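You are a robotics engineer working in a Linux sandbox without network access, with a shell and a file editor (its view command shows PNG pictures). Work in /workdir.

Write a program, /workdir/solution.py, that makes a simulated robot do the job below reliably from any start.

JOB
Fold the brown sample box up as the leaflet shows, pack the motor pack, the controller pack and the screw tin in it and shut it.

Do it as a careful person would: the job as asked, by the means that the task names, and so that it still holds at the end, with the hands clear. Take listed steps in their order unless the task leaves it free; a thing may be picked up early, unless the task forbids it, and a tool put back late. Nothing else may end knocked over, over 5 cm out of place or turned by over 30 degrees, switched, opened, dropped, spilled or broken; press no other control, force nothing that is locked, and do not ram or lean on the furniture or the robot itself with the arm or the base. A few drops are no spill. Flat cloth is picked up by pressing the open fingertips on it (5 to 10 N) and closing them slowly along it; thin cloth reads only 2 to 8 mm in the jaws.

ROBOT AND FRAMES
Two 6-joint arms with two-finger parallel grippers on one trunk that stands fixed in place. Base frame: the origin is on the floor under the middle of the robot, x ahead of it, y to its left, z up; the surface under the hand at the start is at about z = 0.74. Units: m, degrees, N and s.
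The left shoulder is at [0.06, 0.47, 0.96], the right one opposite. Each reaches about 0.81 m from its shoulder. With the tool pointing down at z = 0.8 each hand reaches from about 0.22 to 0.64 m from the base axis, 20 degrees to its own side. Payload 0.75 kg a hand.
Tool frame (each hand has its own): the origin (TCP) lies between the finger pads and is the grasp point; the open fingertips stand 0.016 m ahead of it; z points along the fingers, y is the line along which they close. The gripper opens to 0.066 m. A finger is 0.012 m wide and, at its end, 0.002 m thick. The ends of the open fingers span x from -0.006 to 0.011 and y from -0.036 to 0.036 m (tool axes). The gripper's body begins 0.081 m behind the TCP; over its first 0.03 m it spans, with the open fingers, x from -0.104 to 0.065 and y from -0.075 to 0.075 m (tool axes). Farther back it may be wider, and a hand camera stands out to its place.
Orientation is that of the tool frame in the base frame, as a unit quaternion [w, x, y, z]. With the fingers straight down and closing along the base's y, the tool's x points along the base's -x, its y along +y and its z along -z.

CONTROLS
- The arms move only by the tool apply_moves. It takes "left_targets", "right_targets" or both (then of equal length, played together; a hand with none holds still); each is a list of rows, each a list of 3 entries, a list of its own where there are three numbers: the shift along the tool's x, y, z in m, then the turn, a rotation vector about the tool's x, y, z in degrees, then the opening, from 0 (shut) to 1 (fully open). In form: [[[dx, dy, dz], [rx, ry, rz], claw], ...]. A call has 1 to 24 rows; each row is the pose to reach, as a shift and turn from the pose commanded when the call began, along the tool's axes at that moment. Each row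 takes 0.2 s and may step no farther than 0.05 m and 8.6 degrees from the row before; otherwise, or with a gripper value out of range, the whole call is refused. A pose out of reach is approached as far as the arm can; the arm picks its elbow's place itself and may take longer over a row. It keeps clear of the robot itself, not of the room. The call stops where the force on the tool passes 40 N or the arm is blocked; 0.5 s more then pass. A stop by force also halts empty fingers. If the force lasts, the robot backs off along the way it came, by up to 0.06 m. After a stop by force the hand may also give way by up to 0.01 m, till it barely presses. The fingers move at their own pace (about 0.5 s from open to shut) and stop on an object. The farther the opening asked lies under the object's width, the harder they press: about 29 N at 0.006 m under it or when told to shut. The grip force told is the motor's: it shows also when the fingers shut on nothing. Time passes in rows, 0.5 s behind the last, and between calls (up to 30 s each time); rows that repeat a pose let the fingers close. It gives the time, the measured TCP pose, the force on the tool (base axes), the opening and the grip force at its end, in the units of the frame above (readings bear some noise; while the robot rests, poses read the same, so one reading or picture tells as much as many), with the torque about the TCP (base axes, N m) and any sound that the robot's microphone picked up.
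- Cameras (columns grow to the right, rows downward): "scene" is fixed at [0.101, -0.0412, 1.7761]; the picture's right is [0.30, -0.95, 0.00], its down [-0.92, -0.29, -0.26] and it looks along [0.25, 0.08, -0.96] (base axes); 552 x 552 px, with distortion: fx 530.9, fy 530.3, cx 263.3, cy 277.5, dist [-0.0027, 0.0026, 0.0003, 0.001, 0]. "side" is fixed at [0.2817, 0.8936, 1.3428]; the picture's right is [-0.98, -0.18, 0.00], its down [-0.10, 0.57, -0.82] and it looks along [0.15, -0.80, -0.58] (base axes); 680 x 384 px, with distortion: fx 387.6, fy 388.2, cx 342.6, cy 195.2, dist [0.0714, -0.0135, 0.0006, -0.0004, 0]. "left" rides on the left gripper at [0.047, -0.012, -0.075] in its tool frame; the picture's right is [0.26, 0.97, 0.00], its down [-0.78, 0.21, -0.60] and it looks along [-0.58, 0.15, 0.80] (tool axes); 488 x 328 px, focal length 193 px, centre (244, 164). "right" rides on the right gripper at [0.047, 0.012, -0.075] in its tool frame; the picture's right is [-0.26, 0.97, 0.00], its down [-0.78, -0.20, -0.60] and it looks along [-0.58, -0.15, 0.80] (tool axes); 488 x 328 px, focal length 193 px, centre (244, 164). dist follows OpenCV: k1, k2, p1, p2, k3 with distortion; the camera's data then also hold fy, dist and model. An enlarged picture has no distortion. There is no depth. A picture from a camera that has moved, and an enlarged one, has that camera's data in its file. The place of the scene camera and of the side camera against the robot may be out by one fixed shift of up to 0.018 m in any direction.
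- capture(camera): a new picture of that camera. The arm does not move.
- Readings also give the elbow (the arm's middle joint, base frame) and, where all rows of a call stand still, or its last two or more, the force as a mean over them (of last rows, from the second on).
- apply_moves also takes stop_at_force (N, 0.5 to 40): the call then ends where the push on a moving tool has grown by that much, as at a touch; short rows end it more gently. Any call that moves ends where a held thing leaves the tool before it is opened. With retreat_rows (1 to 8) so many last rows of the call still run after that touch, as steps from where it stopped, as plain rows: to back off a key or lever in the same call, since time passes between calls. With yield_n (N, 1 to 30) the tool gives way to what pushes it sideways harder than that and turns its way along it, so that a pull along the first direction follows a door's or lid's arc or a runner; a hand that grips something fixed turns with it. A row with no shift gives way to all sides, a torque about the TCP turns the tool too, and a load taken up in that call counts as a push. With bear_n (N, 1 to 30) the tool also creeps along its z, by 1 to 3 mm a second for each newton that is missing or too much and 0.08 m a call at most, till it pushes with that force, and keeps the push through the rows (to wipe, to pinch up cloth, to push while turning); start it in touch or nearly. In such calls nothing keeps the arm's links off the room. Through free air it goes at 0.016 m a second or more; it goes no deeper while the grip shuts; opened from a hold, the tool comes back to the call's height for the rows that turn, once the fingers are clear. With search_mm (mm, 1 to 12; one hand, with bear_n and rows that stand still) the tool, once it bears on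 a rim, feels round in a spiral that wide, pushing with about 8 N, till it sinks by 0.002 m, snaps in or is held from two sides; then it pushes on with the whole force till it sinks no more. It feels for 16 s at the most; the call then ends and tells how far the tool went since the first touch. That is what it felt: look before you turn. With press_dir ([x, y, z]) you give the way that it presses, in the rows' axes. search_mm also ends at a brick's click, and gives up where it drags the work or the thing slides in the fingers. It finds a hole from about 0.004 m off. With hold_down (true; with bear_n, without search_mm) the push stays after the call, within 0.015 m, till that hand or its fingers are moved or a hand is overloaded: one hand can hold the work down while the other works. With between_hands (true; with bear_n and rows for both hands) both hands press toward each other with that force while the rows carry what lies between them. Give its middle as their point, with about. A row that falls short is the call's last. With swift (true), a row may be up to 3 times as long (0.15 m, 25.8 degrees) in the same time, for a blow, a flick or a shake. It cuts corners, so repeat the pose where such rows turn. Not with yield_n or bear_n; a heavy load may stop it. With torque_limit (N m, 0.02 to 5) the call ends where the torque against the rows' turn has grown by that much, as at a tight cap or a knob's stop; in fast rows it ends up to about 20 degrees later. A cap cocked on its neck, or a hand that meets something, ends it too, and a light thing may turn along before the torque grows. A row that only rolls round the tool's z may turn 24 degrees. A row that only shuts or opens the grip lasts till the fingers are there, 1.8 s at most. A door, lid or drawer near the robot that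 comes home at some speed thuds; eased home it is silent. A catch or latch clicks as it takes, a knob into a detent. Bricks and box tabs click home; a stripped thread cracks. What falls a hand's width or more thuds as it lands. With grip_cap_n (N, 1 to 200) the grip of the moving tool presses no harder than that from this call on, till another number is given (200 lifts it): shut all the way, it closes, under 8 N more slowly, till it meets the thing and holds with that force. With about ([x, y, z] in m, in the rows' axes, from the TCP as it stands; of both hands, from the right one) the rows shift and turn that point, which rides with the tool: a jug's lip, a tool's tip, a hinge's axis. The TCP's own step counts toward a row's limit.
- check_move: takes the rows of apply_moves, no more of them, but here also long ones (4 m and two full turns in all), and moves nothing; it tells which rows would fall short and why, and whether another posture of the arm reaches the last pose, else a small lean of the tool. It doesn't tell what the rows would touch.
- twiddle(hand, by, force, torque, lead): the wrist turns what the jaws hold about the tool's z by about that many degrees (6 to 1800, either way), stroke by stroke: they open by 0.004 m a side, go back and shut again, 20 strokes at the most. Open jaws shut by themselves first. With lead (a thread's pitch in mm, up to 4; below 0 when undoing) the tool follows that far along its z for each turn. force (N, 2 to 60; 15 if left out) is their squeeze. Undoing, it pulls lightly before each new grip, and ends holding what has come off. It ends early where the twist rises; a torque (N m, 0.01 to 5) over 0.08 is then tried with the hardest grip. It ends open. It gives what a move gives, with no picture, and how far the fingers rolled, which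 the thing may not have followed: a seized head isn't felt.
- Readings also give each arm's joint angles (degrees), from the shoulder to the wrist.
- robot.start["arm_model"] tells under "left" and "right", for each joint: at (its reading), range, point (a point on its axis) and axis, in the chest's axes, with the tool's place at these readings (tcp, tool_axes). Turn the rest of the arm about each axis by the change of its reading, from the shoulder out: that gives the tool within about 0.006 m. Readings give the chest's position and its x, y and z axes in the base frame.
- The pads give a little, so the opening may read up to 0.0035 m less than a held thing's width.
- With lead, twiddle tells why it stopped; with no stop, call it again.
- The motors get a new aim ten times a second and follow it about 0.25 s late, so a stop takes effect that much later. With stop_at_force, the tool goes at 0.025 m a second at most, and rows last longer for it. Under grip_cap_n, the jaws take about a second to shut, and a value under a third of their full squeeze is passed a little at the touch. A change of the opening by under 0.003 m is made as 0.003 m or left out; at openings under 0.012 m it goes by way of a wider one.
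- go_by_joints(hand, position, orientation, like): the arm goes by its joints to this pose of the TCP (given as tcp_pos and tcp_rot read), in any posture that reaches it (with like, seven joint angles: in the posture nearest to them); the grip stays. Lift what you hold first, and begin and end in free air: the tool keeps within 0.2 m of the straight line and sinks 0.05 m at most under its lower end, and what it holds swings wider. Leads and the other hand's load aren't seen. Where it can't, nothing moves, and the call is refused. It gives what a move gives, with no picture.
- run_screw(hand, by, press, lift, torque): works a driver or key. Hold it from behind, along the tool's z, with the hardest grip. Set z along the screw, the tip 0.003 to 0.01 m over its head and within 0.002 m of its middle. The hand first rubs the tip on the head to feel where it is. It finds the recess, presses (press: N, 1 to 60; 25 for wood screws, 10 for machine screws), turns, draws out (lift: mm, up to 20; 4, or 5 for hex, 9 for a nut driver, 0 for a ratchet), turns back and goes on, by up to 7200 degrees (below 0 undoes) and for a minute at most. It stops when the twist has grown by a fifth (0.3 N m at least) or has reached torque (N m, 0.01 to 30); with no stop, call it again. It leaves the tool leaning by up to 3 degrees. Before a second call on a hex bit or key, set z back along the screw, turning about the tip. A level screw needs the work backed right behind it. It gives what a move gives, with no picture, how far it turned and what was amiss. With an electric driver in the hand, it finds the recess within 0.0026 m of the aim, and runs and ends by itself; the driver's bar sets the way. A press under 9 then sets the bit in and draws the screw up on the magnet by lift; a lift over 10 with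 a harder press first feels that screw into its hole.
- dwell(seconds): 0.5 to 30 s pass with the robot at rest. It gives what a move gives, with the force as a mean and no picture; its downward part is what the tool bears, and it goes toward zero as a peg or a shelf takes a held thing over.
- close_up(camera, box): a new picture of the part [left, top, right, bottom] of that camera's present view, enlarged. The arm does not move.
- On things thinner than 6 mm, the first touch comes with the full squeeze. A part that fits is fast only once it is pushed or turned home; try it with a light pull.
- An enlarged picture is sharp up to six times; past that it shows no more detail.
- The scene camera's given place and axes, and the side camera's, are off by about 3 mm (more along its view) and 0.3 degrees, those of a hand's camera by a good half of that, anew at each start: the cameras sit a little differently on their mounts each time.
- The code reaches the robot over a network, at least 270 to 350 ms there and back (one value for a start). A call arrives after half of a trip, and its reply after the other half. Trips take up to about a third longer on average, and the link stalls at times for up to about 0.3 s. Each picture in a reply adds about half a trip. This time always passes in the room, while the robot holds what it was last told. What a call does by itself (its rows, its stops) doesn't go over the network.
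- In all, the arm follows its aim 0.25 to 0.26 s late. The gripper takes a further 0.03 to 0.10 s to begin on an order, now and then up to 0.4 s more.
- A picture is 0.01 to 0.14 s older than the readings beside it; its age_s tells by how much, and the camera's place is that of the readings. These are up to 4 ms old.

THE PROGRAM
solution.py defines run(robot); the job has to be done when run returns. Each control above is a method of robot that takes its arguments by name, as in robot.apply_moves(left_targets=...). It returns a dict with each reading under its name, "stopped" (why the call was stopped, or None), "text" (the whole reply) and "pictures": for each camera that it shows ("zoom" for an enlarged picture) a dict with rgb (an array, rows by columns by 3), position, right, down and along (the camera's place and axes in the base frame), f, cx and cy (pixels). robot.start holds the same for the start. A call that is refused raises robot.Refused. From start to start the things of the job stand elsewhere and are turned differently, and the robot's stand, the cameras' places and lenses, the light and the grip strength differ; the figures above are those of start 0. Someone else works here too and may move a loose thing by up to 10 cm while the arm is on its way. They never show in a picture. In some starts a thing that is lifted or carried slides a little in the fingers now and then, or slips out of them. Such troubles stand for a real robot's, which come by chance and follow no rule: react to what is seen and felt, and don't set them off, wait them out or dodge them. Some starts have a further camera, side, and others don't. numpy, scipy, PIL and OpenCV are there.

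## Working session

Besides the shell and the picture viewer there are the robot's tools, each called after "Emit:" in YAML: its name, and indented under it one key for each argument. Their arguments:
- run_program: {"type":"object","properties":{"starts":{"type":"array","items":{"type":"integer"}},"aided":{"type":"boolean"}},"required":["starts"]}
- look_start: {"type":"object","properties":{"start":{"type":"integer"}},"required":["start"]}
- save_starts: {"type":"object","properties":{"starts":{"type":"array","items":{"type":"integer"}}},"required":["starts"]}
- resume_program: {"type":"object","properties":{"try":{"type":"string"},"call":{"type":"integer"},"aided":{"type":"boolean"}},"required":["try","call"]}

Start 0 reads:
clock: 0.0
left_tcp_pos: [0.3429, 0.0834, 1.0406]
left_tcp_rot: [-0.006, 0.003, 1.0, 0.01]
left_wrist_force: [-0.7, 0.3, -0.4]
left_wrist_torque: [0.01, 0.02, 0.01]
left_opening: 0.0659
left_grasp_force: 0.0
left_joint angles: [53.8, 26.2, 0.0, 56.6, 0.0, 98.5, 53.4]
left_elbow: [0.17, 0.32, 1.203]
right_tcp_pos: [0.3539, -0.2216, 0.9996]
right_tcp_rot: [-0.008, -0.002, 1.0, -0.006]
right_wrist_force: [0.5, -0.2, -0.1]
right_wrist_torque: [-0.02, 0.01, 0.04]
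right_opening: 0.0659
right_grasp_force: 0.0
right_joint angles: [40.2, 6.5, 0.0, 93.4, 0.1, 81.2, 39.9]
right_elbow: [0.1311, -0.4098, 1.2511]
chest position: [0.0, -0.0001, 0.9601]
chest axes: [[1.0, -0.0002, 0.0], [0.0002, 1.0, 0.0], [0.0, 0.0, 1.0]]
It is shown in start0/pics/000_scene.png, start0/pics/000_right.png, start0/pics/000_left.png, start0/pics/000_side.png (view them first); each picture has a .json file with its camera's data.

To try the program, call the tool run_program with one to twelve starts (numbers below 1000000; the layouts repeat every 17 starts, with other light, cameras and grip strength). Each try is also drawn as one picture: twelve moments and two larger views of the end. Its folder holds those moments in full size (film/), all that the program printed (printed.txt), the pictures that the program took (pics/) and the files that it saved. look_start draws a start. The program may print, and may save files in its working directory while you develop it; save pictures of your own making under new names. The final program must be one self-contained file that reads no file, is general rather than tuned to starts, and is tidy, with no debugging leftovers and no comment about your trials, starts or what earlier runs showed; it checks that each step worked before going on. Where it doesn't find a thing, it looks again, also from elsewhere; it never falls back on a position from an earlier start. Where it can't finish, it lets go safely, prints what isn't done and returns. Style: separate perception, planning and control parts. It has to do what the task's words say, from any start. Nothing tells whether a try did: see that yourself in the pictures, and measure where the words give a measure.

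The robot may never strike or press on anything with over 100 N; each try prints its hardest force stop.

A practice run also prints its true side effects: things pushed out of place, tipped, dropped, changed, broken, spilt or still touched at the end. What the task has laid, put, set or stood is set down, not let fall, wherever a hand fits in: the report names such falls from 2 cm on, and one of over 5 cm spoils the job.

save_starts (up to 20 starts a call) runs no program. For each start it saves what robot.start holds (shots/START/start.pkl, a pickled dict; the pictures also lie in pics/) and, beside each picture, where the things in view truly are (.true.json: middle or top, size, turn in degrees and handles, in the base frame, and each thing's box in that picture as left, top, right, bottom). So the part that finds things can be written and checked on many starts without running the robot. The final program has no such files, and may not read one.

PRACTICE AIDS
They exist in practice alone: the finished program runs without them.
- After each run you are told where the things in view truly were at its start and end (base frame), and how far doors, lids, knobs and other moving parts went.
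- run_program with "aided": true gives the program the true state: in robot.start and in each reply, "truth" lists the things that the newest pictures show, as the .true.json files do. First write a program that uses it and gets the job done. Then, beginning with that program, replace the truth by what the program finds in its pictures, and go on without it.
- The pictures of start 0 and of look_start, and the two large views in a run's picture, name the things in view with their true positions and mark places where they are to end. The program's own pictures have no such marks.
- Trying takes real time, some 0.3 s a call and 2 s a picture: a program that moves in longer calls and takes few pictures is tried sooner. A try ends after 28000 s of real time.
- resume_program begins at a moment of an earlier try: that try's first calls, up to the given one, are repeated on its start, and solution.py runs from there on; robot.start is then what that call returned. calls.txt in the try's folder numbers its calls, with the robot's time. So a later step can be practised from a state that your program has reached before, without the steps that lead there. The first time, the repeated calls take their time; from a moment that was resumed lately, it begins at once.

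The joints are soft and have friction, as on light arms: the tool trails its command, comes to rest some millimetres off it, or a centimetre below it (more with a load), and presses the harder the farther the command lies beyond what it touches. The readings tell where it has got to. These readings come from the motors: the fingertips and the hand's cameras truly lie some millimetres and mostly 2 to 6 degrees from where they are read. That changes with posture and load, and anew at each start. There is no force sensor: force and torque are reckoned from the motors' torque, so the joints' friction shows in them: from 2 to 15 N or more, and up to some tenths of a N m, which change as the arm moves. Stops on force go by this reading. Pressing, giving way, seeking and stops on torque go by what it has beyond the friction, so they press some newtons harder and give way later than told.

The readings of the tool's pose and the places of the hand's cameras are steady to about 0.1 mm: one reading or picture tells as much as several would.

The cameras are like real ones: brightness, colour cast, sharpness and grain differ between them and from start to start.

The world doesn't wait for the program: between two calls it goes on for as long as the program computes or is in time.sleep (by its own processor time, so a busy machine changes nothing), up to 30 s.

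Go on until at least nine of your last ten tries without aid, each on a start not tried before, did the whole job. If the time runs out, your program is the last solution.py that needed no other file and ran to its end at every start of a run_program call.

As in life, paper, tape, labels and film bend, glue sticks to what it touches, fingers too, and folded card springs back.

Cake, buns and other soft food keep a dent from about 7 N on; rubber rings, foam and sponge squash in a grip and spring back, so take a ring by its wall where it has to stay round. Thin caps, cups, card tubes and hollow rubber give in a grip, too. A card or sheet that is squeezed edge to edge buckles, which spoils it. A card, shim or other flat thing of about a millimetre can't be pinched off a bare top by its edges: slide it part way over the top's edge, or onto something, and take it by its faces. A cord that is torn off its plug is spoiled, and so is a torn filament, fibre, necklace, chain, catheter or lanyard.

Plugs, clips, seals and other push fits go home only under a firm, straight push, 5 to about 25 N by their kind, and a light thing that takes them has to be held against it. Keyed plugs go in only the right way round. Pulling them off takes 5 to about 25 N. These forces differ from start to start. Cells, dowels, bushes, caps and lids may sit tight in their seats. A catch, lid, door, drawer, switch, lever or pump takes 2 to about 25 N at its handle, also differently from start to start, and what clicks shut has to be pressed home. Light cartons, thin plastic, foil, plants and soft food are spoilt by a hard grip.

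```bash
cd /workdir; ls -laR . | head -50; nproc; free -g; python3 -c "import cv2, numpy, scipy; print(cv2.__version__, numpy.__version__, scipy.__version__)"; cat start0/pics/*.json
```

```text
.:
total 16
drwxr-xr-x  4 agent agent 4096 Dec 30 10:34 .
drwxr-xr-x 22 root  root  4096 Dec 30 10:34 ..
drwxr-xr-x  2 agent agent 4096 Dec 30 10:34 pics
drwxr-xr-x  3 agent agent 4096 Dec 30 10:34 start0

./pics:
total 8
drwxr-xr-x 2 agent agent 4096 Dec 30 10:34 .
drwxr-xr-x 4 agent agent 4096 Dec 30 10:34 ..

./start0:
total 12
drwxr-xr-x 3 agent agent 4096 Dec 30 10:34 .
drwxr-xr-x 4 agent agent 4096 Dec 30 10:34 ..
drwxr-xr-x 2 agent agent 4096 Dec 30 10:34 pics

./start0/pics:
total 1336
drwxr-xr-x 2 agent agent   4096 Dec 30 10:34 .
drwxr-xr-x 3 agent agent   4096 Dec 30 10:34 ..
-rw-r--r-- 1 agent agent    195 Jan  1  1970 000_left.json
-rw-r--r-- 1 agent agent 254299 Jan  1  1970 000_left.png
-rw-r--r-- 1 agent agent    201 Jan  1  1970 000_right.json
-rw-r--r-- 1 agent agent 248175 Jan  1  1970 000_right.png
-rw-r--r-- 1 agent agent    275 Jan  1  1970 000_scene.json
-rw-r--r-- 1 agent agent 421791 Jan  1  1970 000_scene.png
-rw-r--r-- 1 agent agent    276 Jan  1  1970 000_side.json
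-rw-r--r-- 1 agent agent 412008 Jan  1  1970 000_side.png
2
               total        used        free      shared  buff/cache   available
Mem:               3           0           3           0           0           3
Swap:              0           0           0
4.12.0 2.3.5 1.16.1
{"position": [0.2968, 0.0702, 1.1169], "right": [-0.251, 0.9678, 0.021], "down": [0.7844, 0.1907, 0.5902], "along": [0.5672, 0.1647, -0.807], "f": 192.7, "cx": 244.0, "cy": 164.0, "age_s": 0.049}{"position": [0.3077, -0.2084, 1.0762], "right": [0.2516, 0.9677, -0.0161], "down": [0.7858, -0.1946, 0.5872], "along": [0.5651, -0.1603, -0.8093], "f": 192.7, "cx": 244.0, "cy": 164.0, "age_s": 0.053}{"position": [0.101, -0.0412, 1.7761], "right": [0.2986, -0.9544, 0.0], "down": [-0.9209, -0.2881, -0.2626], "along": [0.2506, 0.0784, -0.9649], "f": 530.9, "cx": 263.3, "cy": 277.5, "fy": 530.3, "dist": [-0.0027, 0.0026, 0.0003, 0.001, 0], "model": "radial", "age_s": 0.105}{"position": [0.2817, 0.8936, 1.3428], "right": [-0.9839, -0.1788, 0.0], "down": [-0.1032, 0.5677, -0.8167], "along": [0.146, -0.8036, -0.577], "f": 387.6, "cx": 342.6, "cy": 195.2, "fy": 388.2, "dist": [0.0714, -0.0135, 0.0006, -0.0004, 0], "model": "radial", "age_s": 0.118}
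```

View /workdir/start0/pics/000_scene.png

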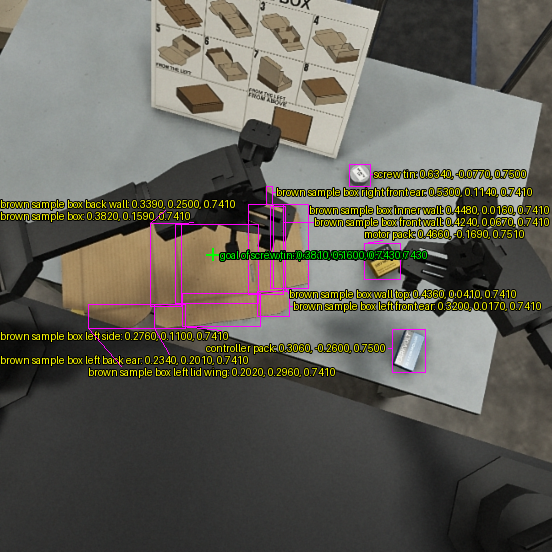

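View /workdir/start0/pics/000_side.png

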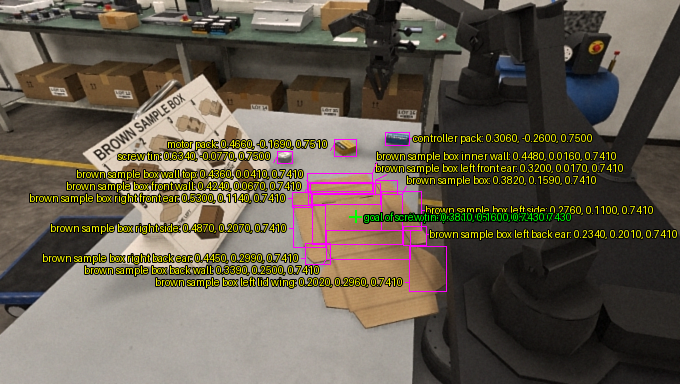

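View /workdir/start0/pics/000_left.png

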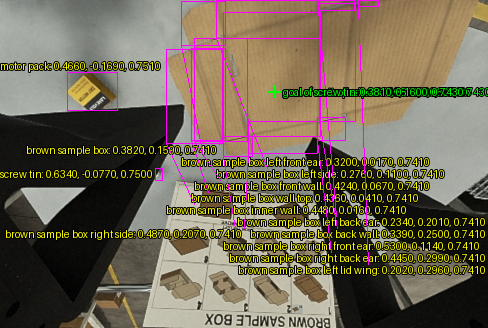

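View /workdir/start0/pics/000_right.png

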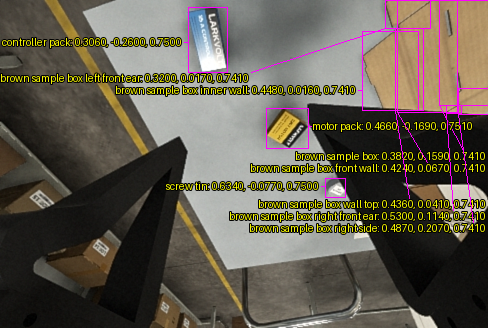

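Emit:
save_starts:
  starts: [0,1,2,3,4,5,6,7,8,9,10,11,12,13,14,15,16]

```text
shots/0: start.pkl, pics/000_scene.true.json, pics/000_right.true.json, pics/000_left.true.json, pics/000_side.true.json
shots/1: start.pkl, pics/000_scene.true.json, pics/000_right.true.json, pics/000_left.true.json, pics/000_side.true.json
shots/2: start.pkl, pics/000_scene.true.json, pics/000_right.true.json, pics/000_left.true.json, pics/000_side.true.json
shots/3: start.pkl, pics/000_scene.true.json, pics/000_right.true.json, pics/000_left.true.json, pics/000_side.true.json
shots/4: start.pkl, pics/000_scene.true.json, pics/000_right.true.json, pics/000_left.true.json, pics/000_side.true.json
shots/5: start.pkl, pics/000_scene.true.json, pics/000_right.true.json, pics/000_left.true.json, pics/000_side.true.json
shots/6: start.pkl, pics/000_scene.true.json, pics/000_right.true.json, pics/000_left.true.json, pics/000_side.true.json
shots/7: start.pkl, pics/000_scene.true.json, pics/000_right.true.json, pics/000_left.true.json, pics/000_side.true.json
shots/8: start.pkl, pics/000_scene.true.json, pics/000_right.true.json, pics/000_left.true.json, pics/000_side.true.json
shots/9: start.pkl, pics/000_scene.true.json, pics/000_right.true.json, pics/000_left.true.json, pics/000_side.true.json
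shots/10: start.pkl, pics/000_scene.true.json, pics/000_right.true.json, pics/000_left.true.json, pics/000_side.true.json
shots/11: start.pkl, pics/000_scene.true.json, pics/000_right.true.json, pics/000_left.true.json, pics/000_side.true.json
shots/12: start.pkl, pics/000_scene.true.json, pics/000_right.true.json, pics/000_left.true.json, pics/000_side.true.json
shots/13: start.pkl, pics/000_scene.true.json, pics/000_right.true.json, pics/000_left.true.json, pics/000_side.true.json
shots/14: start.pkl, pics/000_scene.true.json, pics/000_right.true.json, pics/000_left.true.json, pics/000_side.true.json
shots/15: start.pkl, pics/000_scene.true.json, pics/000_right.true.json, pics/000_left.true.json, pics/000_side.true.json
shots/16: start.pkl, pics/000_scene.true.json, pics/000_right.true.json, pics/000_left.true.json, pics/000_side.true.json
```

```bash
cd /workdir; ls -R shots | head -40
```

```text
shots:
0
1
10
11
12
13
14
15
16
2
3
4
5
6
7
8
9

shots/0:
pics
start.pkl

shots/0/pics:
000_left.json
000_left.png
000_left.true.json
000_right.json
000_right.png
000_right.true.json
000_scene.json
000_scene.png
000_scene.true.json
000_side.json
000_side.png
000_side.true.json

shots/1:
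pics
start.pkl
```

```bash
cd /workdir; python3 -c "
import json,pickle
d=json.load(open('shots/0/pics/000_scene.true.json'))
print(json.dumps(d,indent=None)[:6000])
s=pickle.load(open('shots/0/start.pkl','rb'))
for k,v in s.items():
    if k=='pictures':
        for c,p in v.items(): print(c,{a:(b if a!='rgb' else b.shape) for a,b in p.items()})
    else: print(k,repr(v)[:3000])
"
mkdir -p v; python3 -c "
from PIL import Image
ims=[Image.open(f'shots/{i}/pics/000_scene.png') for i in range(17)]
for k in range(0,17,6):
    W=Image.new('RGB',(552*3,552*2))
    for j,im in enumerate(ims[k:k+6]):
        W.paste(im,((j%3)*552,(j//3)*552))
    W.save(f'v/scenes{k}.png')
"
```

```text
{"time_s": 0.0, "things": [{"name": "brown sample box", "centre": [0.382, 0.159, 0.741], "size": [0.183, 0.153, 0.003], "yaw": 25.0, "tilt": 0, "foot_top_z": [0.74, 0.743], "box": [175, 224, 258, 303]}, {"name": "motor pack", "centre": [0.466, -0.169, 0.751], "size": [0.052, 0.052, 0.022], "yaw": -46.0, "tilt": 0, "foot_top_z": [0.74, 0.762], "box": [364, 243, 400, 279]}, {"name": "brown sample box inside", "top": [0.381, 0.16, 0.743], "size": [0.156, 0.116], "yaw": 25.0}, {"name": "controller pack", "centre": [0.306, -0.26, 0.75], "size": [0.072, 0.038, 0.02], "yaw": -6.0, "tilt": 0, "foot_top_z": [0.74, 0.76], "box": [392, 329, 425, 372]}, {"name": "screw tin", "centre": [0.634, -0.077, 0.75], "size": [0.042, 0.042, 0.02], "yaw": 50.0, "tilt": 0, "foot_top_z": [0.74, 0.76], "box": [349, 164, 370, 186]}, {"name": "brown sample box left front ear", "centre": [0.32, 0.017, 0.741], "handles": [[0.338, 0.0, 0.741]], "moves": "turns", "axis": [-0.91, -0.42, 0.0], "pivot": [0.307, 0.043, 0.741], "now": -0.0, "shut_open": [90.0, 0.0], "box": [257, 291, 289, 316]}, {"name": "brown sample box left side",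 "centre": [0.276, 0.11, 0.741], "moves": "turns", "axis": [-0.42, 0.91, 0.0], "pivot": [0.299, 0.12, 0.741], "now": 0.0, "shut_open": [90.0, 0.0], "box": [182, 293, 260, 326]}, {"name": "brown sample box front wall", "centre": [0.424, 0.067, 0.741], "moves": "turns", "axis": [-0.91, -0.42, 0.0], "pivot": [0.414, 0.089, 0.741], "now": -0.0, "shut_open": [90.0, 0.0], "box": [248, 204, 283, 294]}, {"name": "brown sample box wall top", "centre": [0.436, 0.041, 0.741], "moves": "turns", "axis": [-0.91, -0.42, 0.0], "pivot": [0.435, 0.045, 0.741], "now": -0.0, "shut_open": [90.0, 0.0], "box": [270, 206, 285, 288]}, {"name": "brown sample box inner wall", "centre": [0.448, 0.016, 0.741], "handles": [[0.454, 0.002, 0.741]], "moves": "turns", "axis": [-0.91, -0.42, 0.0], "pivot": [0.437, 0.038, 0.741], "now": -0.0, "shut_open": [90.0, 0.0], "box": [273, 204, 308, 288]}, {"name": "brown sample box left back ear", "centre": [0.234, 0.201, 0.741], "handles": [[0.234, 0.224, 0.741]], "moves": "turns", "axis": [0.91, 0.42, 0.0], "pivot": [0.245, 0.176, 0.741], "now": 0.0, "shut_open": [90.0, 0.0], "box": [154, 304, 185, 328]}, {"name": "brown sample box back wall", "centre": [0.339, 0.25, 0.741], "moves": "turns", "axis": [0.91, 0.42, 0.0], "pivot": [0.35, 0.228, 0.741], "now": -0.0, "shut_open": [90.0, 0.0], "box": [150, 223, 181, 306]}, {"name": "brown sample box right front ear", "centre": [0.53, 0.114, 0.741], "handles": [[0.536, 0.092, 0.741]], "moves": "turns", "axis": [-0.91, -0.42, 0.0], "pivot": [0.518, 0.141, 0.741], "now": -0.0, "shut_open": [90.0, 0.0], "box": [266, 186, 272, 204]}, {"name": "brown sample box right side", "centre": [0.487, 0.207, 0.741], "moves": "turns", "axis": [0.42, -0.91, 0.0], "pivot": [0.465, 0.197, 0.741], "now": 0.0, "shut_open": [90.0, 0.0]}, {"name":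 "brown sample box right back ear", "centre": [0.445, 0.299, 0.741], "handles": [[0.432, 0.316, 0.741]], "moves": "turns", "axis": [0.91, 0.42, 0.0], "pivot": [0.457, 0.274, 0.741], "now": 0.0, "shut_open": [90.0, 0.0]}, {"name": "brown sample box left lid wing", "centre": [0.202, 0.296, 0.741], "handles": [[0.184, 0.3, 0.741]], "moves": "turns", "axis": [-0.42, 0.91, 0.0], "pivot": [0.22, 0.301, 0.741], "now": 0.0, "shut_open": [90.0, 0.0], "box": [88, 304, 154, 328]}]}
stopped None
text 'clock: 0.0\nleft_tcp_pos: [0.3429, 0.0834, 1.0406]\nleft_tcp_rot: [-0.006, 0.003, 1.0, 0.01]\nleft_wrist_force: [-0.7, 0.3, -0.4]\nleft_wrist_torque: [0.01, 0.02, 0.01]\nleft_opening: 0.0659\nleft_grasp_force: 0.0\nleft_joint angles: [53.8, 26.2, 0.0, 56.6, 0.0, 98.5, 53.4]\nleft_elbow: [0.17, 0.32, 1.203]\nright_tcp_pos: [0.3539, -0.2216, 0.9996]\nright_tcp_rot: [-0.008, -0.002, 1.0, -0.006]\nright_wrist_force: [0.5, -0.2, -0.1]\nright_wrist_torque: [-0.02, 0.01, 0.04]\nright_opening: 0.0659\nright_grasp_force: 0.0\nright_joint angles: [40.2, 6.5, 0.0, 93.4, 0.1, 81.2, 39.9]\nright_elbow: [0.1311, -0.4098, 1.2511]\nchest position: [0.0, -0.0001, 0.9601]\nchest axes: [[1.0, -0.0002, 0.0], [0.0002, 1.0, 0.0], [0.0, 0.0, 1.0]]'
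clock 0.0
left_tcp_pos [0.3429, 0.0834, 1.0406]
left_tcp_rot [-0.006, 0.003, 1.0, 0.01]
left_wrist_force [-0.7, 0.3, -0.4]
left_wrist_torque [0.01, 0.02, 0.01]
left_opening 0.0659
left_grasp_force 0.0
left_joint angles [53.8, 26.2, 0.0, 56.6, 0.0, 98.5, 53.4]
left_elbow [0.17, 0.32, 1.203]
right_tcp_pos [0.3539, -0.2216, 0.9996]
right_tcp_rot [-0.008, -0.002, 1.0, -0.006]
right_wrist_force [0.5, -0.2, -0.1]
right_wrist_torque [-0.02, 0.01, 0.04]
right_opening 0.0659
right_grasp_force 0.0
right_joint angles [40.2, 6.5, 0.0, 93.4, 0.1, 81.2, 39.9]
right_elbow [0.1311, -0.4098, 1.2511]
chest position [0.0, -0.0001, 0.9601]
chest axes [[1.0, -0.0002, 0.0], [0.0002, 1.0, 0.0], [0.0, 0.0, 1.0]]
scene {'position': array([ 0.101 , -0.0412,  1.7761]), 'right': array([ 0.2986, -0.9544,  0.    ]), 'down': array([-0.9209, -0.2881, -0.2626]), 'along': array([ 0.2506,  0.0784, -0.9649]), 'f': 530.9, 'cx': 263.3, 'cy': 277.5, 'fy': 530.3, 'dist': array([-0.0027,  0.0026,  0.0003,  0.001 ,  0.    ]), 'model': 'radial', 'age_s': 0.105, 'rgb': (552, 552, 3)}
right {'position': array([ 0.3077, -0.2084,  1.0762]), 'right': array([ 0.2516,  0.9677, -0.0161]), 'down': array([ 0.7858, -0.1946,  0.5872]), 'along': array([ 0.5651, -0.1603, -0.8093]), 'f': 192.7, 'cx': 244.0, 'cy': 164.0, 'age_s': 0.053, 'rgb': (328, 488, 3)}
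left {'position': array([0.2968, 0.0702, 1.1169]), 'right': array([-0.251 ,  0.9678,  0.021 ]), 'down': array([0.7844, 0.1907, 0.5902]), 'along': array([ 0.5672,  0.1647, -0.807 ]), 'f': 192.7, 'cx': 244.0, 'cy': 164.0, 'age_s': 0.049, 'rgb': (328, 488, 3)}
side {'position': array([0.2817, 0.8936, 1.3428]), 'right': array([-0.9839, -0.1788,  0.    ]), 'down': array([-0.1032,  0.5677, -0.8167]), 'along': array([ 0.146 , -0.8036, -0.577 ]), 'f': 387.6, 'cx': 342.6, 'cy': 195.2, 'fy': 388.2, 'dist': array([ 0.0714, -0.0135,  0.0006, -0.0004,  0.    ]), 'model': 'radial', 'age_s': 0.118, 'rgb': (384, 680, 3)}
arm_model {'left': {'at': [53.8, 26.18, 0.0, 56.64, -0.01, 98.51, 53.45], 'range': [[-175.0, 175.0], [-104.0, 70.0], [0.0, 0.0], [2.0, 178.0], [-175.0, 175.0], [-105.0, 126.0], [-175.0, 175.0]], 'point': [[0.06, 0.47, -0.048], [0.06, 0.47, 0.0], [0.06, 0.47, 0.0], [0.1697, 0.3201, 0.243], [0.2869, 0.1599, 0.268], [0.3455, 0.0799, 0.2805], [0.3441, 0.0818, 0.1758]], 'axis': [[0.0, 0.0, -1.0], [0.807, 0.5906, 0.0], [0.0, 0.0, 0.0], [0.807, 0.5906, 0.0], [-0.5859, 0.8006, -0.1251], [0.807, 0.5906, 0.0002], [0.0135, -0.0188, 0.9997]], 'slides': [False, False, False, False, False, False, False], 'tcp': [0.3429, 0.0836, 0.0808], 'tool_axes': [[-0.9999, 0.0052, 0.0128], [0.0055, 0.9998, 0.0187], [-0.0127, 0.0188, -0.9997]]}, 'right': {'at': [40.19, 6.53, 0.0, 93.43, 0.05, 81.19, 39.88], 'range': [[-175.0, 175.0], [-104.0, 70.0], [0.0, 0.0], [2.0, 178.0], [-175.0, 175.0], [-105.0, 126.0], [-175.0, 175.0]], 'point': [[0.06, -0.47, -0.048], [0.06, -0.47, 0.0], [0.06, -0.47, 0.0], [0.1312, -0.4098, 0.2913], [0.2817, -0.2827, 0.2567], [0.357, -0.2191, 0.2394], [0.3553, -0.2204, 0.1347]], 'axis': [[0.0, 0.0, 1.0], [-0.6454, 0.7639, 0.0], [0.0, 0.0, 0.0], [-0.6454, 0.7639, 0.0], [0.7524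, 0.6356, -0.1729], [-0.6452, 0.764, 0.0009], [-0.0159, -0.0122, -0.9998]], 'slides': [False, False, False, False, False, False, False], 'tcp': [0.3539, -0.2216, 0.0397], 'tool_axes': [[-0.9999, -0.0044, 0.0152], [-0.0046, 0.9999, -0.0122], [-0.0151, -0.0122, -0.9998]]}}
```

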